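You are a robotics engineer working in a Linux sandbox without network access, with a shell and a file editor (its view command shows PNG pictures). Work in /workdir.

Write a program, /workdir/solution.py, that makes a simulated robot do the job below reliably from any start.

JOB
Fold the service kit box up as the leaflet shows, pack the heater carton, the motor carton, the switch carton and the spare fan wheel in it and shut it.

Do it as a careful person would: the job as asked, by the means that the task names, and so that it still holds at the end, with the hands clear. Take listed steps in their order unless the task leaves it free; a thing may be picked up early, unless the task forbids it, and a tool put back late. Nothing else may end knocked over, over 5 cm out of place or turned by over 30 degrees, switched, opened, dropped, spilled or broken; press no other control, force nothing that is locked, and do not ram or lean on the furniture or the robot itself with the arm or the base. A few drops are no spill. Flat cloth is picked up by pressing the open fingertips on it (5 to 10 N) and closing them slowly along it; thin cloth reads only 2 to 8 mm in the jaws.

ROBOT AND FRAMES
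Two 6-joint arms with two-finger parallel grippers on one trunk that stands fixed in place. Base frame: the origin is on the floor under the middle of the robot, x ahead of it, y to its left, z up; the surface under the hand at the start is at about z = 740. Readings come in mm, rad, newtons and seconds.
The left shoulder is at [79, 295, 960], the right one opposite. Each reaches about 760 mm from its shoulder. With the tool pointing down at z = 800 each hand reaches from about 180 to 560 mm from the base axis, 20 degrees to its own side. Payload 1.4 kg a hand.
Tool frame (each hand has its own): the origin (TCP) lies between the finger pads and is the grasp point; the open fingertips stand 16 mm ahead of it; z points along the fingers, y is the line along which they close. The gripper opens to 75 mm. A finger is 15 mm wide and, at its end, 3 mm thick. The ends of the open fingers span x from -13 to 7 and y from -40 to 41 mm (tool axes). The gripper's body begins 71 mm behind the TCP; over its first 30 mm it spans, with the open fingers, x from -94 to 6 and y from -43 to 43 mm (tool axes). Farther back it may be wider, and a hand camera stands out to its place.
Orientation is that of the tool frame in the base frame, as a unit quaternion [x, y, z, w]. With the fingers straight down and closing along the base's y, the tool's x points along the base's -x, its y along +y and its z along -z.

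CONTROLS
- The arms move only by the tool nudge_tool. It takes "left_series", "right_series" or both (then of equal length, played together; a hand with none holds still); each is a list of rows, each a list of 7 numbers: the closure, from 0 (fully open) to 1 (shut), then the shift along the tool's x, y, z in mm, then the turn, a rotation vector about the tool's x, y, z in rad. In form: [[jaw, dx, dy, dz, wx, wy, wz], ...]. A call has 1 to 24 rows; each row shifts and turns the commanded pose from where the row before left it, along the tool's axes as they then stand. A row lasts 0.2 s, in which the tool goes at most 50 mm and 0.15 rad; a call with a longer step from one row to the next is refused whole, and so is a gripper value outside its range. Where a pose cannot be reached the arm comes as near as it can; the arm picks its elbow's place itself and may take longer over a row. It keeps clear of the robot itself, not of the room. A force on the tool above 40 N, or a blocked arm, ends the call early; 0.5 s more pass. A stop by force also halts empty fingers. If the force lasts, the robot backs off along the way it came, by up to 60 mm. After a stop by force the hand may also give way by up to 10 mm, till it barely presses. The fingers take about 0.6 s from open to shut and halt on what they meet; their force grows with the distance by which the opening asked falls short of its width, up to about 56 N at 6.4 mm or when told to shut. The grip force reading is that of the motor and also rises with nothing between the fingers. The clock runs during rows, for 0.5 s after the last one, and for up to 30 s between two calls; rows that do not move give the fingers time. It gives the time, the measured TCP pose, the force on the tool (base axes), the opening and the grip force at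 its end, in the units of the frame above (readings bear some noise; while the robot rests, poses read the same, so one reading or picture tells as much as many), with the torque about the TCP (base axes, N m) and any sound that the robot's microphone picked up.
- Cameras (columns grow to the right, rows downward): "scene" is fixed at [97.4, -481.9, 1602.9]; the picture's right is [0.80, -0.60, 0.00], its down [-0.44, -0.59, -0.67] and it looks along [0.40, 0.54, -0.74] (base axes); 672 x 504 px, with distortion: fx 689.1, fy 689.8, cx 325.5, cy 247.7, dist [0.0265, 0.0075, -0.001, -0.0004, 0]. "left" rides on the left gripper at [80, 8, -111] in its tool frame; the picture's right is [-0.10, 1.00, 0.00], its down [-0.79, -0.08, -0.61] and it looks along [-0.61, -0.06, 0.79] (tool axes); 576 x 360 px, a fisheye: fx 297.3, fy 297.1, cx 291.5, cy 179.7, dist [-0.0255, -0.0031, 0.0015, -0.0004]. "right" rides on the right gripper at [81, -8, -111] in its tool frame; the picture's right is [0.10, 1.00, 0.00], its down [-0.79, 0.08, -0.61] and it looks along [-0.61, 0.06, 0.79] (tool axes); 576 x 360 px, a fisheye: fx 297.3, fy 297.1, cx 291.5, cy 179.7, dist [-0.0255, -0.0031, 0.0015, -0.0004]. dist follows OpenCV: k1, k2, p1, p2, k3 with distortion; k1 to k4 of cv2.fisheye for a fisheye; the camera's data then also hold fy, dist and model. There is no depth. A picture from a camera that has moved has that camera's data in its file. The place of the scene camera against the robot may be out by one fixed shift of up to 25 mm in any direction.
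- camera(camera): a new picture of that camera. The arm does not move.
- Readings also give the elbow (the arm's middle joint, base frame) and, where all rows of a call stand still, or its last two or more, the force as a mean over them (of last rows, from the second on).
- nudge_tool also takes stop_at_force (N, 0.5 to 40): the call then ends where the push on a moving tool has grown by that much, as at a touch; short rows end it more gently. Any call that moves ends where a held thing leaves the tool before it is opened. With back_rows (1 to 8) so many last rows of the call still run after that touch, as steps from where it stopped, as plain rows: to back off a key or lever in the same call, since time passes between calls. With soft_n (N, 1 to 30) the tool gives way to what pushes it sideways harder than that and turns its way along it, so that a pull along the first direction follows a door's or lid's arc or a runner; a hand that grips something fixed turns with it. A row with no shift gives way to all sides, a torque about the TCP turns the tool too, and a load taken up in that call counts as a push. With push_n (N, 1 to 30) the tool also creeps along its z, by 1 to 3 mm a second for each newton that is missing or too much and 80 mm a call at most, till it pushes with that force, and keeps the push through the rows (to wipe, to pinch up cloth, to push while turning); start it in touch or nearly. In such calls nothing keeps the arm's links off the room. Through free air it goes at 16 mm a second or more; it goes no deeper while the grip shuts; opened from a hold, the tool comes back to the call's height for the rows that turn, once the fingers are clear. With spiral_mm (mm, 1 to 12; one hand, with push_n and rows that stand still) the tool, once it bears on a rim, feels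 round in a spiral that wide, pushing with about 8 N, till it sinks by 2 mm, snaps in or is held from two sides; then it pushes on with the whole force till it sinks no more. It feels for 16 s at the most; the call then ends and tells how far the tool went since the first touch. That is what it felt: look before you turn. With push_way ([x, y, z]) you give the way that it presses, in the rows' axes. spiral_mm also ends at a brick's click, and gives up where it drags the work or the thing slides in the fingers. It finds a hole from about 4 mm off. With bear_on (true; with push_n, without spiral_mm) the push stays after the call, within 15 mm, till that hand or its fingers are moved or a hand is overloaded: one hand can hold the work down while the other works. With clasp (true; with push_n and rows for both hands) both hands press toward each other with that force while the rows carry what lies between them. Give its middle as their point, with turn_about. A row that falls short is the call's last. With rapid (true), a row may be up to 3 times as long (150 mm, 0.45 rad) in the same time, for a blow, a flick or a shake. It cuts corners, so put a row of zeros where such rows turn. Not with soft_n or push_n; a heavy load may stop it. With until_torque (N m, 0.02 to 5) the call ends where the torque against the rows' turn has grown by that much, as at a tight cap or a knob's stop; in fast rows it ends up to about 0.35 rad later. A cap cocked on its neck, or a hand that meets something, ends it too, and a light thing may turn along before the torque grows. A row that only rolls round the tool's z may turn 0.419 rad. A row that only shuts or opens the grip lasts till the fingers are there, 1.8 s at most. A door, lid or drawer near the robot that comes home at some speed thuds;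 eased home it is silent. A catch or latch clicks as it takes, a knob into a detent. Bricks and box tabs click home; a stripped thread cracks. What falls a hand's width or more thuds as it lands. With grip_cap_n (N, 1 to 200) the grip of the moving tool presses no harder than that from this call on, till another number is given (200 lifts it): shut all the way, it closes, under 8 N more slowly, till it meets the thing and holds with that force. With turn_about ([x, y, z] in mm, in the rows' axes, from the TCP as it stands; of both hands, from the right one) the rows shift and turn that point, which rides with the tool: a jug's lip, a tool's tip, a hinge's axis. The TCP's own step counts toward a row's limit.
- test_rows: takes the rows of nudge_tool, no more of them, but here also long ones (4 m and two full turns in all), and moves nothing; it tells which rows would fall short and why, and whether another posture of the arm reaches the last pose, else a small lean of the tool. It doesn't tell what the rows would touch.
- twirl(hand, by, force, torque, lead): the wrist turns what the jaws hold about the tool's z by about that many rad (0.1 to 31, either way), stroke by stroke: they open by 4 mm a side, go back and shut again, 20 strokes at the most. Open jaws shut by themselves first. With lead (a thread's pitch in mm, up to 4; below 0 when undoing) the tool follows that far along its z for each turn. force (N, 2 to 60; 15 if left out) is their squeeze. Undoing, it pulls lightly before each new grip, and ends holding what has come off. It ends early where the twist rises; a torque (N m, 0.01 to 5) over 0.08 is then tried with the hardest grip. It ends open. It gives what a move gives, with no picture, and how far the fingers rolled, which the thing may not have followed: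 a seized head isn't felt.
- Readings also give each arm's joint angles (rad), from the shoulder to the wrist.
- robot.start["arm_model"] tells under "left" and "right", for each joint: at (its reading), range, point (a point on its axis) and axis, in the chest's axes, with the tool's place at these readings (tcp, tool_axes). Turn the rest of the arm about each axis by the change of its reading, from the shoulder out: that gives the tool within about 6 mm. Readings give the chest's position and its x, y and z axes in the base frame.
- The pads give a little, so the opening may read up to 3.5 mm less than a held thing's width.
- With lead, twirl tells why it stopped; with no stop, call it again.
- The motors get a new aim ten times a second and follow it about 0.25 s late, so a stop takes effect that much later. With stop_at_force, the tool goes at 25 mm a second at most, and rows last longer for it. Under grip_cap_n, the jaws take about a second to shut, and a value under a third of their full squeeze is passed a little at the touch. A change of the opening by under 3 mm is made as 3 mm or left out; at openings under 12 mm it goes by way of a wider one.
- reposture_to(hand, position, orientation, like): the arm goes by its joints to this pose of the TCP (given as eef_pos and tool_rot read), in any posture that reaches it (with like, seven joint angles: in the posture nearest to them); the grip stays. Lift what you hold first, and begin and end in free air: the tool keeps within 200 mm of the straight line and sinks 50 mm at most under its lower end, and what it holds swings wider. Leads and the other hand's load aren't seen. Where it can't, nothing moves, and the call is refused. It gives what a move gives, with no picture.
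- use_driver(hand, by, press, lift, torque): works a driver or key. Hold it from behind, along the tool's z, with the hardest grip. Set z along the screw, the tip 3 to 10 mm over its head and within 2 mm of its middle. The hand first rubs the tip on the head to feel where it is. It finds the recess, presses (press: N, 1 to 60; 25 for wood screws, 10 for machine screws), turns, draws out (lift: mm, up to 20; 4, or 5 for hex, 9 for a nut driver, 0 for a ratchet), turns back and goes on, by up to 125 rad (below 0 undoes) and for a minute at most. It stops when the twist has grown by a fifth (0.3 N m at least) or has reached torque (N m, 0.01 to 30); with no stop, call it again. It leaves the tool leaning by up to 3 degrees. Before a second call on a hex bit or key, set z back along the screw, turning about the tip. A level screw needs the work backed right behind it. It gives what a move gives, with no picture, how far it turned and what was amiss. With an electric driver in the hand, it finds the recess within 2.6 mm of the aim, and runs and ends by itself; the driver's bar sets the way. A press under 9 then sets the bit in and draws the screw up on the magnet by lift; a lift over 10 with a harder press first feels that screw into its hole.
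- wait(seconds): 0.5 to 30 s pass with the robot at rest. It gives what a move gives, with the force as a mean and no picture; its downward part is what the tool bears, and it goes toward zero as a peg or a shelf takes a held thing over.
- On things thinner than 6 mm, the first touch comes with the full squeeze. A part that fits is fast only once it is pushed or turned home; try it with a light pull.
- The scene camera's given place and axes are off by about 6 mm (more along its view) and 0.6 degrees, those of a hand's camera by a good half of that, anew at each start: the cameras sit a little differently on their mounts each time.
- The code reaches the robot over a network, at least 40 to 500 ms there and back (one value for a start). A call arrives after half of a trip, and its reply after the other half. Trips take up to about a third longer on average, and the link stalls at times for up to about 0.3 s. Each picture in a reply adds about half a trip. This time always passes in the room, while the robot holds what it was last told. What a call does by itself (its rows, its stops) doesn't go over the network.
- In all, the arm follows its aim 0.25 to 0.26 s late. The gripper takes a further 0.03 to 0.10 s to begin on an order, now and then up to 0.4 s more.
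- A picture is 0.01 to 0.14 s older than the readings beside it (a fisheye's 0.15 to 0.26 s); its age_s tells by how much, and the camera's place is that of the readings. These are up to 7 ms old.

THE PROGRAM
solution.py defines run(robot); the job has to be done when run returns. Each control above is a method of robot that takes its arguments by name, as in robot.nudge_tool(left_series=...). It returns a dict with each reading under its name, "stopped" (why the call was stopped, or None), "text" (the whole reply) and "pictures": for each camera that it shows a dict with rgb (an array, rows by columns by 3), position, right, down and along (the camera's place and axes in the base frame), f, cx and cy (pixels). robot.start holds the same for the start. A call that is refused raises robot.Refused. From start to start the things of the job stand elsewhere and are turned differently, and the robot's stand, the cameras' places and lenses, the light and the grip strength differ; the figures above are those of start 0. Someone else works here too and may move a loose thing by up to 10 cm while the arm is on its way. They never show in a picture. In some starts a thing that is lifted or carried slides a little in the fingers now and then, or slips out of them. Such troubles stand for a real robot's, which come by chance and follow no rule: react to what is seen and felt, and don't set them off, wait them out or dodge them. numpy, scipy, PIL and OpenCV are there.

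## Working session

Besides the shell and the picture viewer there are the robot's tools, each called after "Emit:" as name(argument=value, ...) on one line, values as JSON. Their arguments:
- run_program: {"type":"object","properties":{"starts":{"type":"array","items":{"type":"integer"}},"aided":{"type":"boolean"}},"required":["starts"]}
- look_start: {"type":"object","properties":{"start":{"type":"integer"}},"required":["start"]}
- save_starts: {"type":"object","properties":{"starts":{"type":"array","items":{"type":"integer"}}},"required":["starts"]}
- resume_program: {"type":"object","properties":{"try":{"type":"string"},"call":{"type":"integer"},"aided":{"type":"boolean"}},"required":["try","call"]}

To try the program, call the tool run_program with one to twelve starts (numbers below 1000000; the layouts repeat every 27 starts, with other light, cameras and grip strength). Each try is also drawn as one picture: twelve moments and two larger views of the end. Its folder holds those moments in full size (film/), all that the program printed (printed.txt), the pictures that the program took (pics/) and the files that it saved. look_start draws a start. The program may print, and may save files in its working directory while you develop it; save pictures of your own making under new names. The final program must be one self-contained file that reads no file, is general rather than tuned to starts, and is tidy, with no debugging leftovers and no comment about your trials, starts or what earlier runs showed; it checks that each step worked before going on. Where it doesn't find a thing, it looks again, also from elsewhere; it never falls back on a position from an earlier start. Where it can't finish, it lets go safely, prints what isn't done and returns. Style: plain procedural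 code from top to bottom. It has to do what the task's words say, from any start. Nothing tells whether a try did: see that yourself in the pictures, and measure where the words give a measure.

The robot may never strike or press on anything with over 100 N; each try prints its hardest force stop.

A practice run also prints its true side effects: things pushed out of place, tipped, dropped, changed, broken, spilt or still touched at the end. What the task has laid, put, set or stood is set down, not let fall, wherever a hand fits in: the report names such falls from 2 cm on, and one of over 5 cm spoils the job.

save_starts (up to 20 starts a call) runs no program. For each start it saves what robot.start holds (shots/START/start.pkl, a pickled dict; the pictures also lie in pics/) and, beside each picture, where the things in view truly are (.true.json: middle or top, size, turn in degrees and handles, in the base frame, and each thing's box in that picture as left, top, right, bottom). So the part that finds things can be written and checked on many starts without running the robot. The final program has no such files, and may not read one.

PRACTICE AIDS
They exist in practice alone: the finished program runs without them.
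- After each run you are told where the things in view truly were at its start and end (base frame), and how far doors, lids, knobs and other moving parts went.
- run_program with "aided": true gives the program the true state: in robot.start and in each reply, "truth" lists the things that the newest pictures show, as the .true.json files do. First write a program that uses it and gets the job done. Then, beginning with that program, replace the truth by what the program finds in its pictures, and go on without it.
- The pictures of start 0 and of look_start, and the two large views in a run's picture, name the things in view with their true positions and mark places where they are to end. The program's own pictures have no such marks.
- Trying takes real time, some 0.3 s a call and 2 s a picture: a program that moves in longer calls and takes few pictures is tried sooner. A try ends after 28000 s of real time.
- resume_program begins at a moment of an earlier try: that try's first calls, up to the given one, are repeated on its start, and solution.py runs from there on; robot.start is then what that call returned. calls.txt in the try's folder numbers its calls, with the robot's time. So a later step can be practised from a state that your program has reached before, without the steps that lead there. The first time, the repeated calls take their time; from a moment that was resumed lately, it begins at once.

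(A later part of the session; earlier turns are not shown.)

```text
truly, at the end (base frame, mm): service kit box wall top middle [406.0, -123.0, 791.0], turned to 83.8 degrees (shut 90.0, open 0.0); service kit box front wall middle [407.0, -126.0, 766.0], turned to 89.4 degrees (shut 90.0, open 0.0); service kit box inner wall middle [406.0, -119.0, 767.0], turned to 95.3 degrees (shut 90.0, open 0.0); service kit box left side middle [316.0, -63.0, 766.0], turned to 89.7 degrees (shut 90.0, open 0.0); service kit box left lid wing middle [323.0, -57.0, 769.0], turned to 100.5 degrees (shut 90.0, open 0.0); service kit box lid middle [402.0, -50.0, 787.0], turned to 95.3 degrees (shut 90.0, open 0.0); service kit box back wall middle [397.0, 13.0, 766.0], turned to 87.7 degrees (shut 90.0, open 0.0); service kit box right side middle [488.0, -51.0, 766.0], turned to 89.8 degrees (shut 90.0, open 0.0)
truly, parts that move: service kit box inner wall turns from 90 (shut) to 0 (open) degrees: 0 at the start, 0 to 126.5 on the way, 95.3 at the end; service kit box left front ear turns from 90 (shut) to 0 (open) degrees: -0 at the start, -1.3 to 153.8 on the way, 89.6 at the end; service kit box wall top turns from 90 (shut) to 0 (open) degrees: -0 at the start, -0.3 to 89.3 on the way, 83.8 at the end; service kit box front wall turns from 90 (shut) to 0 (open) degrees: -0 at the start, -0.2 to 91 on the way, 89.4 at the end; service kit box right front ear turns from 90 (shut) to 0 (open) degrees: -0 at the start, -5 to 157.9 on the way, 89.6 at the end; service kit box left side turns from 90 (shut) to 0 (open) degrees: -0 at the start, -0 to 121.6 on the way, 89.7 at the end; service kit box left back ear turns from 90 (shut) to 0 (open) degrees: 0 at the start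, -1.3 to 172 on the way, 89.5 at the end; service kit box right side turns from 90 (shut) to 0 (open) degrees: -0 at the start, -0 to 125.1 on the way, 89.8 at the end
Could not pack the motor carton this time: the motor carton has been moved
The box is folded, packed and shut.

start 170: the program ran to its end; ended at 2012 s after 1007 calls; force stops 0; side effects: none; picture: runs/128_start170/film.png
truly, at the start (base frame, mm): service kit box middle [424.0, 187.0, 741.0], turned 26.0 degrees; heater carton middle [595.0, 535.0, 753.0], turned -94.0 degrees; service kit box inside top [423.0, 188.0, 743.0], turned 26.0 degrees; motor carton middle [645.0, 148.0, 753.0], turned -15.0 degrees; switch carton middle [486.0, -315.0, 751.0], turned 115.0 degrees; spare fan wheel middle [346.0, -251.0, 748.0], turned 64.0 degrees; service kit box left back ear middle [283.0, 221.0, 741.0], turned to 0.0 degrees (shut 90.0, open 0.0); service kit box back wall middle [382.0, 271.0, 741.0], turned to -0.0 degrees (shut 90.0, open 0.0); service kit box left side middle [324.0, 138.0, 741.0], turned to 0.0 degrees (shut 90.0, open 0.0); service kit box left lid wing middle [252.0, 309.0, 741.0], turned to 0.0 degrees (shut 90.0, open 0.0); service kit box lid middle [343.0, 350.0, 741.0], turned to -0.0 degrees (shut 90.0, open 0.0); service kit box left front ear middle [366.0, 52.0, 741.0], turned to -0.0 degrees (shut 90.0, open 0.0); service kit box right back ear middle [482.0, 319.0, 741.0], turned to 0.0 degrees (shut 90.0, open 0.0); service kit box lid flap middle [306.0, 426.0, 741.0], turned to 0.0 degrees (shut 90.0, open 0.0); service kit box front wall middle [465.0, 102.0, 741.0], turned to -0.0 degrees (shut 90.0, open 0.0); service kit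 box right lid wing middle [432.0, 397.0, 741.0], turned to 0.0 degrees (shut 90.0, open 0.0)
truly, at the end (base frame, mm): service kit box wall top middle [403.0, -120.0, 791.0], turned to 84.8 degrees (shut 90.0, open 0.0); service kit box front wall middle [403.0, -124.0, 766.0], turned to 89.4 degrees (shut 90.0, open 0.0); service kit box inner wall middle [403.0, -116.0, 767.0], turned to 94.4 degrees (shut 90.0, open 0.0); yellow banded nozzle middle [320.0, -500.0, 763.0], turned -90.0 degrees; service kit box left side middle [313.0, -58.0, 766.0], turned to 89.7 degrees (shut 90.0, open 0.0); service kit box left lid wing middle [321.0, -53.0, 769.0], turned to 99.5 degrees (shut 90.0, open 0.0); service kit box lid middle [400.0, -47.0, 787.0], turned to 95.3 degrees (shut 90.0, open 0.0); blue banded nozzle middle [395.0, -540.0, 767.0], turned -90.0 degrees; service kit box back wall middle [397.0, 16.0, 766.0], turned to 87.7 degrees (shut 90.0, open 0.0); service kit box right side middle [486.0, -50.0, 766.0], turned to 89.8 degrees (shut 90.0, open 0.0); red banded nozzle middle [320.0, -580.0, 767.0], turned -90.0 degrees; green banded nozzle middle [395.0, -630.0, 770.0], turned -90.0 degrees; nozzle holder middle [530.0, -590.0, 754.0], turned -90.0 degrees; white banded nozzle middle [320.0, -660.0, 770.0], turned -90.0 degrees
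truly, parts that move: service kit box left back ear turns from 90 (shut) to 0 (open) degrees: 0 at the start, -2.1 to 172 on the way, 89.5 at the end; service kit box back wall turns from 90 (shut) to 0 (open) degrees: -0 at the start, -2.1 to 90.7 on the way, 87.7 at the end; service kit box left side turns from 90 (shut) to 0 (open) degrees: 0 at the start, 0 to 125.4 on the way, 89.7 at the end; service kit box left lid wing turns from 90 (shut) to 0 (open) degrees: 0 at the start, 0 to 172 on the way, 99.5 at the end; service kit box lid turns from 90 (shut) to 0 (open) degrees: -0 at the start, -1.8 to 95.3 on the way, 95.3 at the end; service kit box left front ear turns from 90 (shut) to 0 (open) degrees: -0 at the start, -1.9 to 157.2 on the way, 89.6 at the end; service kit box right back ear turns from 90 (shut) to 0 (open) degrees: 0 at the start, -1.2 to 162.2 on the way, 89.6 at the end; service kit box lid flap turns from 90 (shut) to 0 (open) degrees: 0 at the start, 0 to 118.6 on the way, 84.4 at the end
The box is folded, packed and shut.

start 174: the program ran to its end; ended at 1999 s after 920 calls; force stops 0; side effects: none; picture: runs/128_start174/film.png
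truly, at the start (base frame, mm): service kit box middle [515.0, -73.0, 741.0], turned 38.0 degrees; heater carton middle [657.0, 289.0, 753.0], turned 54.0 degrees; service kit box inside top [513.0, -72.0, 743.0], turned 38.0 degrees; motor carton middle [633.0, 182.0, 753.0], turned -94.0 degrees; switch carton middle [472.0, -325.0, 751.0], turned 164.0 degrees; spare fan wheel middle [390.0, -333.0, 748.0], turned -94.0 degrees; service kit box left side middle [427.0, -142.0, 741.0], turned to -0.0 degrees (shut 90.0, open 0.0); service kit box left back ear middle [370.0, -69.0, 741.0], turned to 0.0 degrees (shut 90.0, open 0.0); service kit box left front ear middle [486.0, -217.0, 741.0], turned to -0.0 degrees (shut 90.0, open 0.0); service kit box left lid wing middle [321.0, 10.0, 741.0], turned to 0.0 degrees (shut 90.0, open 0.0); service kit box back wall middle [456.0, 0.0, 741.0], turned to -0.0 degrees (shut 90.0, open 0.0); service kit box front wall middle [573.0, -147.0, 741.0], turned to -0.0 degrees (shut 90.0, open 0.0); service kit box wall top middle [590.0, -169.0, 741.0], turned to -0.0 degrees (shut 90.0, open 0.0); service kit box lid middle [401.0, 70.0, 741.0], turned to -0.0 degrees (shut 90.0, open 0.0); service kit box inner wall middle [607.0, -190.0, 741.0], turned to 0.0 degrees (shut 90.0, open 0.0); service kit box right side middle [602.0, -4.0, 741.0], turned to -0.0 degrees (shut 90.0, open 0.0)
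truly, at the end (base frame, mm): service kit box middle [400.0, -58.0, 741.0], turned 2.0 degrees; service kit box wall top middle [403.0, -124.0, 791.0], turned to 85.0 degrees (shut 90.0, open 0.0); service kit box front wall middle [403.0, -127.0, 766.0], turned to 89.4 degrees (shut 90.0, open 0.0); service kit box inner wall middle [403.0, -120.0, 767.0], turned to 94.1 degrees (shut 90.0, open 0.0); service kit box left side middle [314.0, -61.0, 766.0], turned to 89.7 degrees (shut 90.0, open 0.0); service kit box left lid wing middle [321.0, -56.0, 769.0], turned to 100.2 degrees (shut 90.0, open 0.0); service kit box lid middle [400.0, -51.0, 787.0], turned to 95.3 degrees (shut 90.0, open 0.0); service kit box right side middle [487.0, -54.0, 766.0], turned to 89.8 degrees (shut 90.0, open 0.0); service kit box left back ear middle [338.0, 6.0, 766.0], turned to 89.5 degrees (shut 90.0, open 0.0); service kit box back wall middle [397.0, 12.0, 766.0], turned to 87.7 degrees (shut 90.0, open 0.0); yellow banded nozzle middle [320.0, -650.0, 763.0], turned -90.0 degrees; blue banded nozzle middle [395.0, -690.0, 767.0], turned -90.0 degrees
truly, parts that move: service kit box left side turns from 90 (shut) to 0 (open) degrees: -0 at the start, -0 to 124.4 on the way, 89.7 at the end; service kit box left back ear turns from 90 (shut) to 0 (open) degrees: 0 at the start, -0.9 to 172 on the way, 89.5 at the end; service kit box left front ear turns from 90 (shut) to 0 (open) degrees: -0 at the start, -0.9 to 156.8 on the way, 89.6 at the end; service kit box left lid wing turns from 90 (shut) to 0 (open) degrees: 0 at the start, 0 to 172 on the way, 100.2 at the end; service kit box back wall turns from 90 (shut) to 0 (open) degrees: -0 at the start, -1.1 to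 90.7 on the way, 87.7 at the end; service kit box front wall turns from 90 (shut) to 0 (open) degrees: -0 at the start, -0.1 to 91.6 on the way, 89.4 at the end; service kit box wall top turns from 90 (shut) to 0 (open) degrees: -0 at the start, -0.2 to 90.1 on the way, 85 at the end; service kit box lid turns from 90 (shut) to 0 (open) degrees: -0 at the start, -1.8 to 95.3 on the way, 95.3 at the end
The box is folded, packed and shut.

start 178: the program ran to its end; ended at 2037 s after 984 calls; force stops 0; side effects: none; picture: runs/128_start178/film.png
truly, at the start (base frame, mm): service kit box middle [496.0, 13.0, 741.0], turned 10.0 degrees; heater carton middle [593.0, 374.0, 753.0], turned 65.0 degrees; service kit box inside top [496.0, 15.0, 743.0], turned 10.0 degrees; motor carton middle [462.0, 330.0, 753.0], turned 46.0 degrees; switch carton middle [407.0, -293.0, 751.0], turned -152.0 degrees; spare fan wheel middle [555.0, -395.0, 748.0], turned -97.0 degrees; service kit box left front ear middle [404.0, -100.0, 741.0], turned to -0.0 degrees (shut 90.0, open 0.0); service kit box left side middle [387.0, -7.0, 741.0], turned to -0.0 degrees (shut 90.0, open 0.0); service kit box left lid wing middle [365.0, 178.0, 741.0], turned to 0.0 degrees (shut 90.0, open 0.0); service kit box left back ear middle [371.0, 85.0, 741.0], turned to 0.0 degrees (shut 90.0, open 0.0); service kit box front wall middle [513.0, -79.0, 741.0], turned to -0.0 degrees (shut 90.0, open 0.0); service kit box wall top middle [518.0, -107.0, 741.0], turned to -0.0 degrees (shut 90.0, open 0.0); service kit box inner wall middle [523.0, -134.0, 741.0], turned to 0.0 degrees (shut 90.0, open 0.0); service kit box lid middle [464.0, 192.0, 741.0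], turned to -0.0 degrees (shut 90.0, open 0.0); service kit box back wall middle [480.0, 105.0, 741.0], turned to -0.0 degrees (shut 90.0, open 0.0); service kit box lid flap middle [449.0, 275.0, 741.0], turned to 0.0 degrees (shut 90.0, open 0.0)
truly, at the end (base frame, mm): service kit box wall top middle [405.0, -119.0, 791.0], turned to 84.1 degrees (shut 90.0, open 0.0); service kit box front wall middle [405.0, -122.0, 766.0], turned to 89.4 degrees (shut 90.0, open 0.0); service kit box inner wall middle [405.0, -115.0, 767.0], turned to 95.1 degrees (shut 90.0, open 0.0); service kit box left side middle [316.0, -56.0, 766.0], turned to 89.7 degrees (shut 90.0, open 0.0); service kit box left lid wing middle [324.0, -51.0, 769.0], turned to 99.5 degrees (shut 90.0, open 0.0); service kit box lid middle [403.0, -46.0, 787.0], turned to 95.3 degrees (shut 90.0, open 0.0); service kit box back wall middle [400.0, 17.0, 766.0], turned to 87.7 degrees (shut 90.0, open 0.0); service kit box right side middle [489.0, -50.0, 766.0], turned to 89.8 degrees (shut 90.0, open 0.0); yellow banded nozzle middle [320.0, -600.0, 763.0], turned -90.0 degrees; blue banded nozzle middle [395.0, -640.0, 767.0], turned -90.0 degrees; red banded nozzle middle [320.0, -680.0, 767.0], turned -90.0 degrees
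truly, parts that move: service kit box left front ear turns from 90 (shut) to 0 (open) degrees: -0 at the start, -0.9 to 150.7 on the way, 89.6 at the end; service kit box left side turns from 90 (shut) to 0 (open) degrees: -0 at the start, -0 to 122.8 on the way, 89.7 at the end; service kit box left lid wing turns from 90 (shut) to 0 (open) degrees: 0 at the start, 0 to 172 on the way, 99.5 at the end; service kit box left back ear turns from 90 (shut) to 0 (open) degrees: 0 at the start, -0.9 to 172 on the way, 89.5 at the end; service kit box front wall turns from 90 (shut) to 0 (open) degrees: -0 at the start, -0.4 to 93.6 on the way, 89.4 at the end; service kit box wall top turns from 90 (shut) to 0 (open) degrees: -0 at the start, -0.6 to 89.7 on the way, 84.1 at the end; service kit box inner wall turns from 90 (shut) to 0 (open) degrees: 0 at the start, 0 to 122.5 on the way, 95.1 at the end; service kit box lid turns from 90 (shut) to 0 (open) degrees: -0 at the start, -1.7 to 95.3 on the way, 95.3 at the end
The box is folded, packed and shut.

start 162: the program ran to its end; ended at 2335 s after 1121 calls; force stops 0; side effects: none; picture: runs/128_start162/film.png
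truly, at the start (base frame, mm): service kit box middle [467.0, 147.0, 741.0], turned 162.0 degrees; heater carton middle [605.0, 404.0, 753.0], turned 41.0 degrees; service kit box inside top [467.0, 146.0, 743.0], turned 162.0 degrees; motor carton middle [699.0, 86.0, 753.0], turned 119.0 degrees; switch carton middle [654.0, -62.0, 751.0], turned -114.0 degrees; spare fan wheel middle [519.0, -305.0, 748.0], turned -149.0 degrees; yellow banded nozzle middle [370.0, -550.0, 763.0], turned -90.0 degrees; service kit box right side middle [361.0, 182.0, 741.0], turned to 0.0 degrees (shut 90.0, open 0.0); service kit box right back ear middle [333.0, 94.0, 741.0], turned to 0.0 degrees (shut 90.0, open 0.0); service kit box right front ear middle [391.0, 272.0, 741.0], turned to -0.0 degrees (shut 90.0, open 0.0); service kit box right lid wing middle [314.0, 3.0, 741.0], turned to 0.0 degrees (shut 90.0, open 0.0); red banded nozzle middle [370.0, -630.0, 767.0], turned -90.0 degrees; blue banded nozzle middle [445.0, -590.0, 767.0], turned -90.0 degrees; service kit box back wall middle [438.0, 58.0, 741.0], turned to -0.0 degrees (shut 90.0, open 0.0); service kit box lid middle [410.0, -26.0, 741.0], turned to -0.0 degrees (shut 90.0, open 0.0); service kit box front wall middle [496.0, 236.0, 741.0], turned to -0.0 degrees (shut 90.0, open 0.0)
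truly, at the end (base frame, mm): service kit box middle [406.0, 115.0, 741.0], turned 177.0 degrees; heater carton middle [453.0, 105.0, 756.0], turned -93.0 degrees; service kit box inside top [406.0, 114.0, 743.0], turned 177.0 degrees; motor carton middle [391.0, 73.0, 756.0], turned 177.0 degrees; switch carton middle [401.0, 134.0, 754.0], turned -91.0 degrees; spare fan wheel middle [363.0, 133.0, 751.0], turned -94.0 degrees; service kit box wall top middle [409.0, 181.0, 791.0], turned to 84.6 degrees (shut 90.0, open 0.0); service kit box front wall middle [410.0, 185.0, 766.0], turned to 89.4 degrees (shut 90.0, open 0.0); service kit box inner wall middle [409.0, 178.0, 767.0], turned to 94.6 degrees (shut 90.0, open 0.0); service kit box lid flap middle [403.0, 65.0, 913.0], turned to 49.2 degrees (shut 90.0, open 0.0); service kit box right side middle [319.0, 120.0, 766.0], turned to 89.6 degrees (shut 90.0, open 0.0); service kit box right lid wing middle [324.0, 54.0, 841.0], turned to 99.3 degrees (shut 90.0, open 0.0); service kit box lid middle [402.0, 32.0, 842.0], turned to 52.1 degrees (shut 90.0, open 0.0); service kit box right back ear middle [344.0, 55.0, 766.0], turned to 94.0 degrees (shut 90.0, open 0.0); service kit box left side middle [493.0, 111.0, 766.0], turned to 88.9 degrees (shut 90.0, open 0.0); service kit box left lid wing middle [483.0, 46.0, 841.0], turned to 94.4 degrees (shut 90.0, open 0.0)
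truly, parts that move: service kit box right side turns from 90 (shut) to 0 (open) degrees: 0 at the start, 0 to 122.1 on the way, 89.6 at the end; service kit box right back ear turns from 90 (shut) to 0 (open) degrees: 0 at the start, -1.1 to 172 on the way, 94 at the end; service kit box right front ear turns from 90 (shut) to 0 (open) degrees: -0 at the start, -1.1 to 152.6 on the way, 89.6 at the end; service kit box right lid wing turns from 90 (shut) to 0 (open) degrees: 0 at the start, 0 to 172 on the way, 99.3 at the end; service kit box back wall turns from 90 (shut) to 0 (open) degrees: -0 at the start, -1.1 to 90.7 on the way, 57.9 at the end; service kit box lid turns from 90 (shut) to 0 (open) degrees: -0 at the start, -1.9 to 87.6 on the way, 52.1 at the end; service kit box front wall turns from 90 (shut) to 0 (open) degrees: -0 at the start, -0.2 to 92.8 on the way, 89.4 at the end; service kit box lid flap turns from 90 (shut) to 0 (open) degrees: 0 at the start, 0 to 109.2 on the way, 49.2 at the end
Could not shut the lid this time: the box has moved
Stopped (shut the lid). Not done: shut the box.

start 171: the program ran to its end; ended at 2176 s after 993 calls; force stops 0; side effects: none; picture: runs/128_start171/film.png
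truly, at the start (base frame, mm): service kit box middle [484.0, -34.0, 741.0], turned -152.0 degrees; heater carton middle [422.0, 252.0, 753.0], turned -146.0 degrees; service kit box inside top [485.0, -36.0, 743.0], turned -152.0 degrees; motor carton middle [713.0, 84.0, 753.0], turned 162.0 degrees; switch carton middle [432.0, -364.0, 751.0], turned 141.0 degrees; spare fan wheel middle [401.0, -283.0, 748.0], turned -90.0 degrees; service kit box right front ear middle [342.0, -4.0, 741.0], turned to -0.0 degrees (shut 90.0, open 0.0); service kit box right back ear middle [431.0, -169.0, 741.0], turned to 0.0 degrees (shut 90.0, open 0.0); service kit box right side middle [387.0, -87.0, 741.0], turned to 0.0 degrees (shut 90.0, open 0.0); service kit box inner wall middle [413.0, 97.0, 741.0], turned to -0.0 degrees (shut 90.0, open 0.0); service kit box right lid wing middle [484.0, -245.0, 741.0], turned to 0.0 degrees (shut 90.0, open 0.0); service kit box wall top middle [426.0, 72.0, 741.0], turned to -0.0 degrees (shut 90.0, open 0.0); service kit box front wall middle [440.0, 48.0, 741.0], turned to -0.0 degrees (shut 90.0, open 0.0); service kit box back wall middle [529.0, -117.0, 741.0], turned to -0.0 degrees (shut 90.0, open 0.0); service kit box lid middle [571.0, -195.0, 741.0], turned to -0.0 degrees (shut 90.0, open 0.0); service kit box left front ear middle [537.0, 102.0, 741.0], turned to -0.0 degrees (shut 90.0, open 0.0)
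truly, at the end (base frame, mm): service kit box wall top middle [406.0, 121.0, 791.0], turned to 84.4 degrees (shut 90.0, open 0.0); service kit box front wall middle [406.0, 125.0, 766.0], turned to 89.4 degrees (shut 90.0, open 0.0); service kit box inner wall middle [406.0, 118.0, 767.0], turned to 94.7 degrees (shut 90.0, open 0.0); service kit box right side middle [315.0, 61.0, 766.0], turned to 89.7 degrees (shut 90.0, open 0.0); service kit box right lid wing middle [323.0, 56.0, 769.0], turned to 100.2 degrees (shut 90.0, open 0.0); service kit box lid middle [401.0, 49.0, 787.0], turned to 95.3 degrees (shut 90.0, open 0.0); service kit box right back ear middle [339.0, -7.0, 766.0], turned to 89.5 degrees (shut 90.0, open 0.0); service kit box back wall middle [397.0, -14.0, 766.0], turned to 87.7 degrees (shut 90.0, open 0.0); service kit box left side middle [488.0, 50.0, 766.0], turned to 89.8 degrees (shut 90.0, open 0.0)
truly, parts that move: service kit box right front ear turns from 90 (shut) to 0 (open) degrees: -0 at the start, -0.7 to 152.7 on the way, 89.6 at the end; service kit box right back ear turns from 90 (shut) to 0 (open) degrees: 0 at the start, -0.6 to 172 on the way, 89.5 at the end; service kit box right side turns from 90 (shut) to 0 (open) degrees: 0 at the start, 0 to 125.6 on the way, 89.7 at the end; service kit box inner wall turns from 90 (shut) to 0 (open) degrees: -0 at the start, -0 to 124 on the way, 94.7 at the end; service kit box right lid wing turns from 90 (shut) to 0 (open) degrees: 0 at the start, 0 to 172 on the way, 100.2 at the end; service kit box wall top turns from 90 (shut) to 0 (open) degrees: -0 at the start, -0.3 to 88.7 on the way, 84.4 at the end; service kit box front wall turns from 90 (shut) to 0 (open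) degrees: -0 at the start, -0.1 to 92 on the way, 89.4 at the end; service kit box back wall turns from 90 (shut) to 0 (open) degrees: -0 at the start, -1.3 to 90.8 on the way, 87.7 at the end
The box is folded, packed and shut.

start 186: the program ran to its end; ended at 1955 s after 996 calls; force stops 2, the hardest at 40 N; side effects: none; picture: runs/128_start186/film.png
truly, at the start (base frame, mm): service kit box middle [506.0, 156.0, 741.0], turned -177.0 degrees; heater carton middle [288.0, 259.0, 753.0], turned 127.0 degrees; service kit box inside top [507.0, 154.0, 743.0], turned -177.0 degrees; motor carton middle [503.0, 417.0, 753.0], turned 134.0 degrees; switch carton middle [625.0, -267.0, 751.0], turned -132.0 degrees; spare fan wheel middle [354.0, -341.0, 748.0], turned -115.0 degrees; service kit box right side middle [395.0, 150.0, 741.0], turned to -0.0 degrees (shut 90.0, open 0.0); service kit box right front ear middle [391.0, 245.0, 741.0], turned to -0.0 degrees (shut 90.0, open 0.0); yellow banded nozzle middle [270.0, -600.0, 763.0], turned -90.0 degrees; blue banded nozzle middle [345.0, -640.0, 767.0], turned -90.0 degrees; service kit box right back ear middle [400.0, 57.0, 741.0], turned to 0.0 degrees (shut 90.0, open 0.0); service kit box front wall middle [502.0, 250.0, 741.0], turned to -0.0 degrees (shut 90.0, open 0.0); service kit box wall top middle [501.0, 277.0, 741.0], turned to -0.0 degrees (shut 90.0, open 0.0); service kit box inner wall middle [499.0, 305.0, 741.0], turned to 0.0 degrees (shut 90.0, open 0.0); service kit box back wall middle [511.0, 62.0, 741.0], turned to -0.0 degrees (shut 90.0, open 0.0); red banded nozzle middle [270.0, -680.0, 767.0], turned -90.0 degrees
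truly, at the end (base frame, mm): service kit box middle [404.0, 56.0, 741.0], turned 178.0 degrees; service kit box wall top middle [406.0, 122.0, 791.0], turned to 84.3 degrees (shut 90.0, open 0.0); service kit box front wall middle [406.0, 125.0, 766.0], turned to 89.4 degrees (shut 90.0, open 0.0); service kit box inner wall middle [406.0, 118.0, 767.0], turned to 94.8 degrees (shut 90.0, open 0.0); service kit box right side middle [317.0, 59.0, 766.0], turned to 89.7 degrees (shut 90.0, open 0.0); service kit box right lid wing middle [325.0, 54.0, 769.0], turned to 99.4 degrees (shut 90.0, open 0.0); service kit box lid middle [403.0, 49.0, 787.0], turned to 95.3 degrees (shut 90.0, open 0.0); service kit box back wall middle [401.0, -14.0, 766.0], turned to 87.7 degrees (shut 90.0, open 0.0); service kit box left side middle [490.0, 53.0, 766.0], turned to 89.8 degrees (shut 90.0, open 0.0); yellow banded nozzle middle [270.0, -600.0, 763.0], turned -90.0 degrees; blue banded nozzle middle [345.0, -640.0, 767.0], turned -90.0 degrees; red banded nozzle middle [270.0, -680.0, 767.0], turned -90.0 degrees
truly, parts that move: service kit box right side turns from 90 (shut) to 0 (open) degrees: -0 at the start, -0 to 119.4 on the way, 89.7 at the end; service kit box right front ear turns from 90 (shut) to 0 (open) degrees: -0 at the start, -1 to 155.4 on the way, 89.6 at the end; service kit box right back ear turns from 90 (shut) to 0 (open) degrees: 0 at the start, -1 to 172 on the way, 89.5 at the end; service kit box front wall turns from 90 (shut) to 0 (open) degrees: -0 at the start, -0.2 to 94.2 on the way, 89.4 at the end; service kit box wall top turns from 90 (shut) to 0 (open) degrees: -0 at the start, -0.2 to 89.6 on the way, 84.3 at the end; service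 kit box inner wall turns from 90 (shut) to 0 (open) degrees: 0 at the start, 0 to 124.2 on the way, 94.8 at the end; service kit box back wall turns from 90 (shut) to 0 (open) degrees: -0 at the start, -1.1 to 90.7 on the way, 87.7 at the end; service kit box right lid wing turns from 90 (shut) to 0 (open) degrees: 0 at the start, 0 to 172 on the way, 99.4 at the end
Could not fold the near side this time: stopped in row 7 (left hand): the force on the tool passed its limit at 40 N (the readings are from after the stop); the commanded pose is now the measured one
Could not fold the far side this time: stopped in row 22 (left hand): the force on the tool passed its limit at 40 N (the readings are from after the stop); the commanded pose is now the measured one
The box is folded, packed and shut.
```

```bash
cd /workdir; cp solution.py dev/solution_128.py; cat src/d_vision.py | sed -n 1,338p
```

```text
# ---------------------------------------------------------------- the hand cameras

def given_mount(hand):
    """Place and axes of a hand's camera in the tool's axes."""
    picture, (p, R) = S.robot.start['pictures'][hand], reading(hand)
    axes = frame(np.array(picture['along']), np.array(picture['right']))
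    return Aim((picture['position'] - p) @ R, R.T @ axes)


def ramp(values, low, high):
    return np.clip((values - low) / (high - low), 0, 1)


def as_view(hand, q, picture):
    """A picture with the joint readings that go with it, and with maps of where it shows card and table."""
    image = gaussian_filter(picture['rgb'].astype(np.float32), (.6, .6, 0))
    red, green, blue = np.log(image + 6).transpose(2, 0, 1)
    lit, warm, yellow = ramp(image.max(2), 22, 36), red - green, green - blue
    return SimpleNamespace(
        hand=hand, q=q, image=image, lens=[picture[key] for key in ('f', 'fy', 'cx', 'cy', 'dist')],
        warmth=image[..., 0] - image[..., 1], shade=red, warm=warm, yellow=yellow,
        card=lit * ramp(warm, .08, .16) * ramp(warm - yellow / 2, .23, .17) * ramp(yellow, .12, .22),
        table=lit * ramp(-warm, .12, .25) * ramp(yellow, -.02, .06))


def snap(hand):
    call('wait', seconds=.5)  # a picture is older than its readings, and the arm is slow to settle
    return as_view(hand, inverse(hand, *reading(hand))[0], call('camera', camera=hand)['pictures'][hand])


def camera_of(view):
    tool, mount = corrected(view.hand, view.q), S.mount[view.hand]
    return Aim(tool.p + tool.R @ mount.p, tool.R @ mount.R)


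def nudged(camera, change):
    return Aim(camera.p + change[:3], rotation(np.radians(change[3:])) @ camera.R)


def project(view, camera, points):
    fx, fy, cx, cy, dist = view.lens
    rays = (points - camera.p) @ camera.R
    radius = np.hypot(rays[..., 0], rays[..., 1]) + 1e-9
    angle = np.minimum(np.arctan2(radius, rays[..., 2]), 1.4)
    return (angle * np.polyval([*dist[3::-1], 1], angle ** 2) / radius)[..., None] * rays[..., :2] * (fx, fy) + (cx, cy)


def rays_through(view, pixels):
    fx, fy, cx, cy, dist = view.lens
    flat = (pixels - (cx, cy)) / (fx, fy)
    angle = radius = np.linalg.norm(flat, axis=1) + 1e-9
    for _ in range(6):
        angle = radius / np.polyval([*dist[3::-1], 1], angle ** 2)
    return np.c_[flat * (np.sin(angle) / radius)[:, None], np.cos(angle)] @ camera_of(view).R.T


def seen_at(view, pixels, height):
    """Where the rays through these pixels meet a level plane."""
    eye, rays = camera_of(view).p, rays_through(view, pixels)
    return (eye + rays * (height - eye[2]) / np.minimum(rays[:, 2:], -1e-3))[:, :2]


def sample(image, pixels, order=1):
    return map_coordinates(image, [pixels[..., 1], pixels[..., 0]], order=order)


def solve(residuals, x, prior, spread, weights, tolerance, rounds=3):
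    """Gauss-Newton steps that discount residuals over `tolerance`, with a normal prior on each unknown."""
    for _ in range(rounds):
        r = residuals(x)
        slopes = np.array([(residuals(x + step) - r) / .01 for step in .01 * np.eye(len(x))])
        weighted = slopes * weights / (1 + (r / tolerance) ** 2)
        x = x - np.linalg.solve(weighted @ slopes.T + np.diag(spread ** -2), weighted @ r + (x - prior) / spread ** 2)
    return x


def strongest(strength, offsets, least):
    """The offset of the peak in each row, and whether it is a true one."""
    peak = strength.argmax(1)
    return offsets[peak], (strength.max(1) > least) & (peak > 0) & (peak < len(offsets) - 1)


def finger_outline():
    """Points on the outline of the open fingers as the camera sees them, each with its tangent and its outward side."""
    backs = np.array([(1, 3.2), (4, 3.8), (8, 4.5), (12, 5.2), (16, 5.9), (22, 7.1), (26, 7.9), (30, 9.4), (34, 11.1),
                      (38, 12.9), (42, 14.5), (46, 16.3), (51, 18.5), (56, 20.7), (61, 22.9)])
    edges = np.array([(6, -11.1), (10, -14.4), (14, -17.7), (18, -20.2), (22, -22.7), (26, -25.2), (31, -28.2),
                      (36, -31.5), (41, -34.5), (46, -37.6), (51, -42.1), (56, -45.6)])
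    outline = []
    for side in (1, -1):
        for line, out in (([(5, side * (37.5 + y), -depth) for depth, y in backs], side * EY),
                          ([(x, side * 37.5, -depth) for depth, x in edges], -EX),
                          ([(5, side * y, 0) for y in (38.9, 39.2, 39.5)], UP)):
            outline += [(p, unit(tangent), out) for p, tangent in zip(line, np.gradient(np.array(line), axis=0))]
    return np.array(outline).transpose(1, 0, 2)


def image_normals(view, camera, points, tangents, outward):
    pixels = project(view, camera, points)
    normals = (project(view, camera, points + .1 * tangents) - pixels)[:, ::-1] * (1, -1)
    normals *= np.sign(((project(view, camera, points + .1 * outward) - pixels) * normals).sum(1))[:, None]
    return pixels, normals / (np.linalg.norm(normals, axis=1)[:, None] + 1e-12)


def fit_mount(views):
    """How the camera truly sits, from the dark open fingers against the bright blank."""
    view, given = views[0], S.mount[views[0].hand]
    bright = np.max([view.image.max(2) for view in views], 0)
    points, tangents, outward = finger_outline()
    normals = image_normals(view, given, points, tangents, outward)[1]

    def contrast(change):
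        pixels = project(view, nudged(given, change), points)
        return np.clip(sample(bright, pixels + 2.5 * normals) - sample(bright, pixels - 2 * normals), -40, 40).sum()

    grid = np.arange(-12, 12.1, 1.5)
    change = max((np.r_[given.R @ shift, 0, 0, 0] for shift in itertools.product(grid, grid, (-6, 0, 6))), key=contrast)
    for reach in (6, 3, 2):
        pixels, normals = image_normals(view, nudged(given, change), points, tangents, outward)
        offsets = np.arange(-reach, reach + .01, .1)
        inner, outer = (sample(bright, pixels[:, None] + normals[:, None] * (offsets + d)[:, None])
                        for d in (-.75, .75))
        offset, found = strongest(outer - inner, offsets, 12)
        change = solve(lambda x: ((project(view, nudged(given, x), points) - pixels) * normals).sum(1) - offset,
                       change, 0, np.repeat([3., .3], 3), found / .4 ** 2, reach / 4)
    return nudged(given, change)


# ---------------------------------------------------------------- seeing the box

def card_model():
    """Samples of the blank: panel, point, tangent, outward side and face along every rim; panel and point within."""
    rims, fill = [], []
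    for index, (name, panel) in enumerate(PANELS.items()):
        corners = np.c_[panel.outline, np.zeros(len(panel.outline))]
        for a, b in zip(corners, np.roll(corners, -1, 0)):
            count, tangent = int(np.linalg.norm(b - a) / 5), unit(b - a)
            for p in np.linspace(a, b, 2 * count + 1)[1::2]:
                tab = name == 'inner' and p[1] < -169 and 30 < abs(p[0]) < 64
                rims += [((index,) * 3, p - 3 * tab * EY + UP * CARD * (face > 0), tangent, cross(tangent, UP),
                          face * UP) for face in (1, -1)]
        low, high = corners.min(0), corners.max(0)
        grid = np.array(list(itertools.product(*(np.linspace(a + 5, b - 5, int((b - a) / 16) + 1)
                                                 for a, b in zip(low[:2], high[:2])))))
        fill += [(index, x, y, CARD / 2) for x, y in grid[outside(grid, panel.outline) == 0]
                 if name != 'lid' or y > 175]  # the label on the lid is as green as the table
    rims, fill = np.array(rims), np.array(fill)
    return SimpleNamespace(panel=rims[:, 0, 0].astype(int), point=rims[:, 1], ways=rims[:, 2:],
                           fill_panel=fill[:, 0].astype(int), fill=fill[:, 1:])


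MODEL = card_model()
NAMES = list(PANELS)


def family(names):
    """For each panel, whether it is one of these or hangs on one of them."""
    members = set(names)
    for name, panel in PANELS.items():
        members |= {name} if panel.parent in members else set()
    return np.isin(NAMES, list(members))


def loose_hinges():
    return [name for name in NAMES[1:] if not (S.latched and name in LOCKED)]


def placed(pose, angles):
    """Axes and shift of every panel in the base frame."""
    origin, axes = box_frame(pose)
    turns, shifts = zip(*folded(angles).values())
    return axes @ np.array(turns), origin + np.array(shifts) @ axes.T


def carried_by(places, panel, points):
    return np.einsum('kij,kj->ki', places[0][panel], points) + places[1][panel]


def visible_rims(view, camera, places, chosen):
    """Rim samples of the chosen panels that stand out against something farther away: their indices, pixels and
    outward normals in the picture, and whether what lies behind them is card."""
    index = np.flatnonzero(chosen[MODEL.panel])
    points = carried_by(places, MODEL.panel[index], MODEL.point[index])
    tangent, out, face = np.einsum('kij,knj->nki', places[0][MODEL.panel[index]], MODEL.ways[index])
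    rays = points - camera.p
    keep = (rays * out).sum(1) * (rays * face).sum(1) < 0
    index, points, rays, tangent, outward = index[keep], points[keep], rays[keep], tangent[keep], (out + face)[keep]
    aside = np.cross(tangent, rays)
    step = np.maximum(3.2, np.linalg.norm(rays, axis=1) / 140)
    aside *= (np.sign((aside * outward).sum(1)) * step / np.linalg.norm(aside, axis=1))[:, None]
    hidden, backed = np.zeros((2, len(index)), bool)
    for axes, shift, panel in zip(*places, PANELS.values()):
        eye, beside = (camera.p - shift) @ axes - UP * CARD / 2, (rays + aside) @ axes
        depth = -eye[2] / beside[:, 2]
        hit = (depth > 0) & (outside(eye[:2] + depth[:, None] * beside[:, :2], panel.outline) < 2)
        hidden |= hit & ((depth < 1) | (abs(eye[2] + rays @ axes[:, 2]) < 4.5))
        backed |= hit
    pixels, normals = image_normals(view, camera, points[~hidden], tangent[~hidden], aside[~hidden])
    return index[~hidden], pixels, normals, backed[~hidden]


def rim_strength(view, pixels, normals, backed, offsets):
    """How much the picture looks like each rim at these offsets along its normal (1 is a clear edge), and whether it
    shows card or table there at all."""
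    def beside(image, distance):
        return sample(image, pixels[:, None] + normals[:, None] * (offsets + distance)[:, None])

    card_in, card_out, table_out = beside(view.card, -2), beside(view.card, 2.5), beside(view.table, 2.5)
    on_table = (beside(view.warmth, -.75) - beside(view.warmth, .75)) / 20 * table_out
    on_card = abs(beside(view.shade, -.75) - beside(view.shade, .75)) / .1 * card_out
    known = np.minimum(card_in + beside(view.table, -2), card_out + table_out)
    return np.where(backed[:, None], on_card, on_table) * card_in, known


def agreement(views, cameras, pose, angles, chosen):
    """How many samples of the chosen panels the pictures bear out, and how many they speak against."""
    places, found, missed = placed(pose, angles), 0, 0
    within = chosen[MODEL.fill_panel]
    for view, camera in zip(views, cameras):
        _, pixels, normals, backed = visible_rims(view, camera, places, chosen)
        strength, known = rim_strength(view, pixels, normals, backed, np.array([-1., 0, 1]))
        support, weight = np.clip(strength.max(1, initial=0), 0, 1), np.where(backed, .5, 1) * known[:, 1]
        fill = project(view, camera, carried_by(places, MODEL.fill_panel[within], MODEL.fill[within]))
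        found += weight @ support
        missed += weight @ (1 - support) + 6 * sample(view.table, fill).sum()
    return found, missed


def refine(views, cameras, pose, angles, reaches, chosen, slack=1):
    """Draw the rims of the chosen panels onto the edges in the pictures, looking `reaches` pixels far in turn.
    The pose, the bent hinges and the cameras give way; `slack` is how little the cameras' places are trusted."""
    hinges = [name for name in loose_hinges() if chosen[NAMES.index(name)] and angles[name]]
    start = np.r_[pose, [angles[name] for name in hinges], np.zeros(6 * len(views))]
    spread = np.r_[3.5, 3.5, 2, [4] * len(hinges), np.tile(np.repeat([2.5, .6], 3), len(views))] * slack

    def unpack(x):
        changes = x[3 + len(hinges):].reshape(-1, 6)
        return list(map(nudged, cameras, changes)), x[:3], {**angles, **dict(zip(hinges, x[3:]))}

    def residuals(x):
        moved, *state = unpack(x)
        places = placed(*state)
        return np.concatenate([
            (project(view, camera, carried_by(places, MODEL.panel[index], MODEL.point[index])) - target) * normals
            for view, camera, (index, target, normals, _) in zip(views, moved, matches)]).sum(1)

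    x = start
    for reach in reaches:
        moved, *state = unpack(x)
        matches, offsets = [], np.linspace(-reach, reach, 33 + 4 * (reach > 8) * reach)
        for view, camera in zip(views, moved):
            index, pixels, normals, backed = visible_rims(view, camera, placed(*state), chosen)
            offset, found = strongest(rim_strength(view, pixels, normals, backed, offsets)[0], offsets, .5)
            found &= ~backed | (reach < 5)
            matches.append((index[found], (pixels + normals * offset[:, None])[found], normals[found],
                            np.where(backed[found], .1, .5)))
        x = solve(residuals, x, start, spread, np.concatenate([match[3] for match in matches]), reach / 3)
    return unpack(x)


def search_poses(views, centre, spans, steps):
    """Poses round `centre`, ordered by how well the box then lies on card in the pictures rather than on table."""
    fill = carried_by(placed((0, 0, 0), S.angles), MODEL.fill_panel, MODEL.fill)[::2]
    xs, ys, headings = (middle + np.arange(-span, span + 1, step) for middle, span, step in zip(centre, spans, steps))
    shifts, scored = np.array(list(itertools.product(xs, ys, [0]))), []
    for heading in headings:
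        points = shifts[:, None] + fill @ turn(UP, heading).T
        score = sum(sample(view.card - 1.5 * view.table, project(view, camera_of(view), points), 0).sum(1)
                    for view in views)
        scored.append((score.max(), np.r_[shifts[score.argmax(), :2], heading]))
    return [pose for _, pose in sorted(scored, key=lambda entry: -entry[0])]


EVERYTHING = family(['floor'])


def rest_angles(name):
    """How a panel may stand when nothing holds it; the two long chains of panels are tried as a whole."""
    if name == 'front':
        return [{'front': front, 'top': top, 'inner': inner} for front in range(0, 61, 6)
                for top, inner in ((0, 0), (0, 25), (0, 45), (8, 65), (36, 70))]
    if name == 'back' and S.angles['lid'] > 20:
        return [{'back': back, 'lid': lid, 'flap': 55 if lid < 80 else 85} for back in range(4, 89, 7)
                for lid in (0, 15, 30, 42, 50, 58, 70, 82, 94)]
    most = 60 if name == 'top' else 125 if name in WINGS + ['flap'] else 103
    return [{name: angle} for angle in (0, *np.arange(5, most, 2.5)) if angle >= S.creased.get(name, 0) - 25]


def fit_box(views, pose, unsure):
    cameras, angles = [camera_of(view) for view in views], dict(S.angles)
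    unsure = [name for name in loose_hinges() if name in unsure]
    sure = ~family(unsure) if len(unsure) < 8 else EVERYTHING
    cameras, pose, angles = refine(views, cameras, pose, angles, (16, 8, 4), sure)
    for name in unsure:
        def merit(guess):
            found, missed = agreement(views, cameras, pose, {**angles, **guess}, family([name]))
            return found - .4 * missed - abs(guess[name] - angles[name]) / 12

        angles.update(max(rest_angles(name), key=merit))
    cameras, pose, angles = refine(views, [camera_of(view) for view in views], pose, angles, (8, 4, 2), EVERYTHING)
    found, missed = agreement(views, cameras, pose, angles, EVERYTHING)
    return SimpleNamespace(pose=pose, angles=angles, cameras=cameras, merit=found - .4 * missed,
                           trust=found / (missed + 1))


def see_box(views, unsure=()):
    """Update the box's pose and hinge angles, and give the cameras' true poses; of `unsure` hinges little is known."""
    fit = fit_box(views, S.pose, unsure)
    if fit.trust < 1.2:
        moved = fit_box(views, search_poses(views, S.pose, (130, 130, 40), (10, 10, 5))[0], unsure)
        if moved.trust > np.clip(3 * fit.trust, .7, 1.2) and moved.merit > fit.merit + 10:
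            fit = moved
    packed = [name for name, pose in S.parts.items() if in_tray(pose[None, :3])]
    before, S.pose, S.angles, S.trust = S.pose, fit.pose, fit.angles, fit.trust
    S.parts.update({name: moved_with_box(S.parts[name], before) for name in packed})
    return fit.cameras


def look(hand, unsure=()):
    """Look at the box from where the hand is, and correct the hand's readings by what it sees until it goes home."""
    pose, mount, S.errors[hand] = S.pose, S.mount[hand], S.usual_errors[hand]
    view = snap(hand)
    camera, = see_box([view], unsure)
    S.errors[hand] = S.errors[hand] + np.r_[np.zeros(6), camera.p - camera.R @ mount.R.T @ mount.p - actual(hand).p]
    if abs(offset_to(pose) * (1, 1, 2.5)).max() > 30:
        raise Trouble('the box has moved')
    return view


def review(unsure=()):
    """Look at the box from both sides, with both hands out of the way."""
    for hand in HANDS:
        go_home(hand)
    see_box([snap(hand) for hand in HANDS], unsure)


# ---------------------------------------------------------------- seeing the parts
```

```bash
cd /workdir; sed -n 444,700p src/d_vision.py; ls runs/128_start166 runs/128_start166/pics | tr '\n' ' '
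```

```text
def table_edge(side):
    """How far the table reaches to one side. The floor has its colour, but begins with a step in brightness."""
    ys, steps = np.arange(300, 700, 2.), 0
    points = np.dstack(np.broadcast_arrays(np.arange(330, 640, 4.)[:, None], ys * side, TABLE))
    for view in S.first_views:
        near, far = (project(view, camera_of(view), points + gap * side * EY) for gap in (-6, 6))
        other_things = np.minimum(sample(view.table, near), sample(view.table, far)) < .5
        step = np.ma.array(sample(view.shade, near) - sample(view.shade, far), mask=other_things)
        steps += np.ma.median(step, 0).filled(0) * (step.count(0) > 20)
    return side * ys[steps.argmax() if steps.max() > .2 else -1]


def table_is_free(points):
    """Whether the first pictures show bare table, or the blank on it, at and round these points."""
    ring = [(22 * cos(a), 22 * sin(a), 0) for a in range(0, 360, 45)]
    points = (points[points[:, 2] < TABLE + 1, None] + ring).reshape(-1, 3)
    bare = np.max([sample(view.table + view.card, project(view, camera_of(view), points)) for view in S.first_views], 0)
    return S.edges[0] < points[:, 1].min() and points[:, 1].max() < S.edges[1] and bare.min() > .5


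def scan_table(shift=0):
    """Pictures of the whole table within reach."""
    views = []
    for hand in HANDS:
        go_home(other(hand))
        for x, lean in ((290, 0), (400, 27)):
            travel(hand, Aim(np.array([x + abs(shift) / 3, (230 + shift) * SIDE[hand], 975]),
                             turn(EY, -lean) @ frame(-UP, -EX), 75))
            views.append(snap(hand))
    go_home(HANDS[1])
    return views


def look_closely(point):
    """A picture of a place on the table, from as steeply above as the nearer arm gets."""
    hand = HANDS[int(point[1] < 0)]
    aims = (clear_of(Aim(point, pointing(hand, point, lean), 75), back=back)
            for lean in range(0, 61, 10) for back in (130, 180, 230))
    travel(hand, next((aim for aim in aims if aim.p[0] < 570 and freedom(hand, aim) > .1), home(hand)))
    view = snap(hand)
    go_home(hand)
    return view


def find_part(name):
    """Scan the table for a part, and take a close look at what may be that part."""
    for shift in (0, 150, -130):
        views = scan_table(shift)
        glimpse = sight_part(name, views)[1]
        if see_part(name, views) or glimpse is not None and see_part(name, [look_closely(glimpse[:3])]):
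            return
    raise Trouble(f'the {name} is nowhere to be seen')


# ---------------------------------------------------------------- the first look round

def fit_blank(view, poses):
    """The camera's pose and that of the blank as one picture shows its flat panels, and how well it bears them out."""
    fits, flat = [], ~family([name for name in NAMES if S.angles[name]])
    for pose in poses:
        pose = search_poses([view], pose, (45, 45, 9), (5, 5, 3))[0]
        cameras, pose, _ = refine([view], [camera_of(view)], pose, S.angles, (20, 12, 6, 3, 2), flat, 8)
        found, missed = agreement([view], cameras, pose, S.angles, flat)
        fits.append((found - missed, cameras[0], pose))
    return max(fits, key=lambda fit: fit[0])


def find_blank():
    for shift in (0, -130, 150):
        views, fits = scan_table(shift), []
        for view in views:
            poses = search_poses([view], (460, 0, 0), (200, 340, 175), (20, 20, 10))
            turned = next(pose for pose in poses if abs(wrap(pose[2] - poses[0][2])) > 100)
            fits.append(fit_blank(view, [poses[0], turned]))
        merit, _, pose = max(fits, key=lambda fit: fit[0])
        if merit > 50:
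            return pose, views
    raise GiveUp('the blank is nowhere to be seen')


def sight_blank(hand):
    """Look at the blank from several postures: the joint readings, and the hand's true pose relative to the blank."""
    middle, views, sightings = in_box([0, 55, 0], np.eye(3)).p, [], []
    for lean, side, roll, height in ((10, 0, 0, 150), (30, 25, -60, 100), (5, -25, 60, 100), (35, -10, 20, 80)):
        p = middle + [0, 50 * SIDE[hand], height]
        R = pointing(hand, p, lean, side * SIDE[hand], roll * SIDE[hand])
        toward = unit((shoulder(hand) - p) * (1, 1, 0))
        travel(hand, max((Aim(p + toward * back, R, 75) for back in range(0, 240, 10)),
                         key=lambda aim: min(.15, freedom(hand, aim), (arm_gap(hand, aim) - 30) / 200)))
        views.append(snap(hand))
    go_home(hand)
    views.append(snap(hand))
    if not S.sightings:
        S.mount[hand] = fit_mount(views)
    for view in views:
        merit, camera, (x, y, heading) = fit_blank(view, [S.pose])
        R, axes = camera.R @ S.mount[hand].R.T, turn(UP, heading)
        if merit > 30:
            sightings.append((hand, view.q, (camera.p - R @ S.mount[hand].p - (x, y, TABLE)) @ axes, axes.T @ R))
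    if len(sightings) < 3:
        raise Trouble('the blank was not seen well enough')
    return sightings


def calibrate():
    """Find the errors of the arms' readings from all sightings of the blank, at each place where it has rested."""
    S.angles = {name: angle * (angle > 15) for name, angle in S.angles.items()}
    rests = S.sightings + [(S.pose, sight_blank('left') + sight_blank('right'))]

    def residuals(x):
        errors = dict(zip(HANDS, x[:18].reshape(2, 9)))
        parts = [x[:18] / np.tile([.012, .012, .012, .05, .05, .05, 12, 12, 5], 2)]
        for hand in HANDS:
            p, R = np.array([300, 330 * SIDE[hand], 914]), frame(-UP, -EX)
            parts.append((corrected(hand, inverse(hand, p, R)[0], errors[hand]).p - p) / 5)
        for pose, (_, sightings) in zip(x[18:].reshape(-1, 3), rests):
            origin, axes = np.r_[pose[:2], TABLE], turn(UP, pose[2])
            for hand, q, p, R in sightings:
                tool = corrected(hand, q, errors[hand])
                parts += [origin + axes @ p - tool.p, turn_vector(axes @ R @ tool.R.T) / .005]
        return np.concatenate(parts)

    start = least_squares(residuals, np.concatenate([np.zeros(18)] + [pose for pose, _ in rests]), x_scale='jac').x
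    fit = least_squares(residuals, start, x_scale='jac', loss='soft_l1', f_scale=2)
    if np.percentile(abs(fit.fun[-6 * len(rests[-1][1]):]), 82) > 3.5:
        raise Trouble('the sightings of the blank disagree')
    S.pose, S.errors, S.sightings = fit.x[-3:], dict(zip(HANDS, fit.x[:18].reshape(2, 9))), rests
    S.usual_errors = dict(S.errors)
    for hand in HANDS:
        S.aim[hand] = corrected(hand, inverse(hand, *S.sent[hand])[0])._replace(width=75)


def survey():
    def locate(_):
        S.pose, S.first_views = find_blank()
        calibrate()

    insist('measure the blank', lambda: S.sightings, locate, 3)
    S.mirror = -1 if sin(S.pose[2]) > 0 else 1
    S.lid_hand = 'right' if S.mirror > 0 else 'left'
    S.edges = table_edge(-1), table_edge(1)
    for name in PARTS:
        see_part(name, S.first_views)
    review()


runs/128_start166: calls.txt film film.png pics printed.txt solution.py  runs/128_start166/pics: 000_left.json 000_left.png 000_right.json 000_right.png 000_scene.json 000_scene.png 007_left.json 007_left.png 011_left.json 011_left.png 018_right.json 018_right.png 022_right.json 022_right.png 030_left.json 030_left.png 034_left.json 034_left.png 038_left.json 038_left.png 042_left.json 042_left.png 048_left.json 048_left.png 052_right.json 052_right.png 056_right.json 056_right.png 060_right.json 060_right.png 063_right.json 063_right.png 069_right.json 069_right.png 073_left.json 073_left.png 077_left.json 077_left.png 084_right.json 084_right.png 087_right.json 087_right.png 095_left.json 095_left.png 098_left.json 098_left.png 102_left.json 102_left.png 105_left.json 105_left.png 111_left.json 111_left.png 115_right.json 115_right.png 118_right.json 118_right.png 122_right.json 122_right.png 125_right.json 125_right.png 131_right.json 131_right.png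 134_left.json 134_left.png 138_left.json 138_left.png 145_right.json 145_right.png 148_right.json 148_right.png 155_left.json 155_left.png 158_left.json 158_left.png 162_left.json 162_left.png 165_left.json 165_left.png 171_left.json 171_left.png 174_right.json 174_right.png 177_right.json 177_right.png 181_right.json 181_right.png 184_right.json 184_right.png 190_right.json 190_right.png 
```

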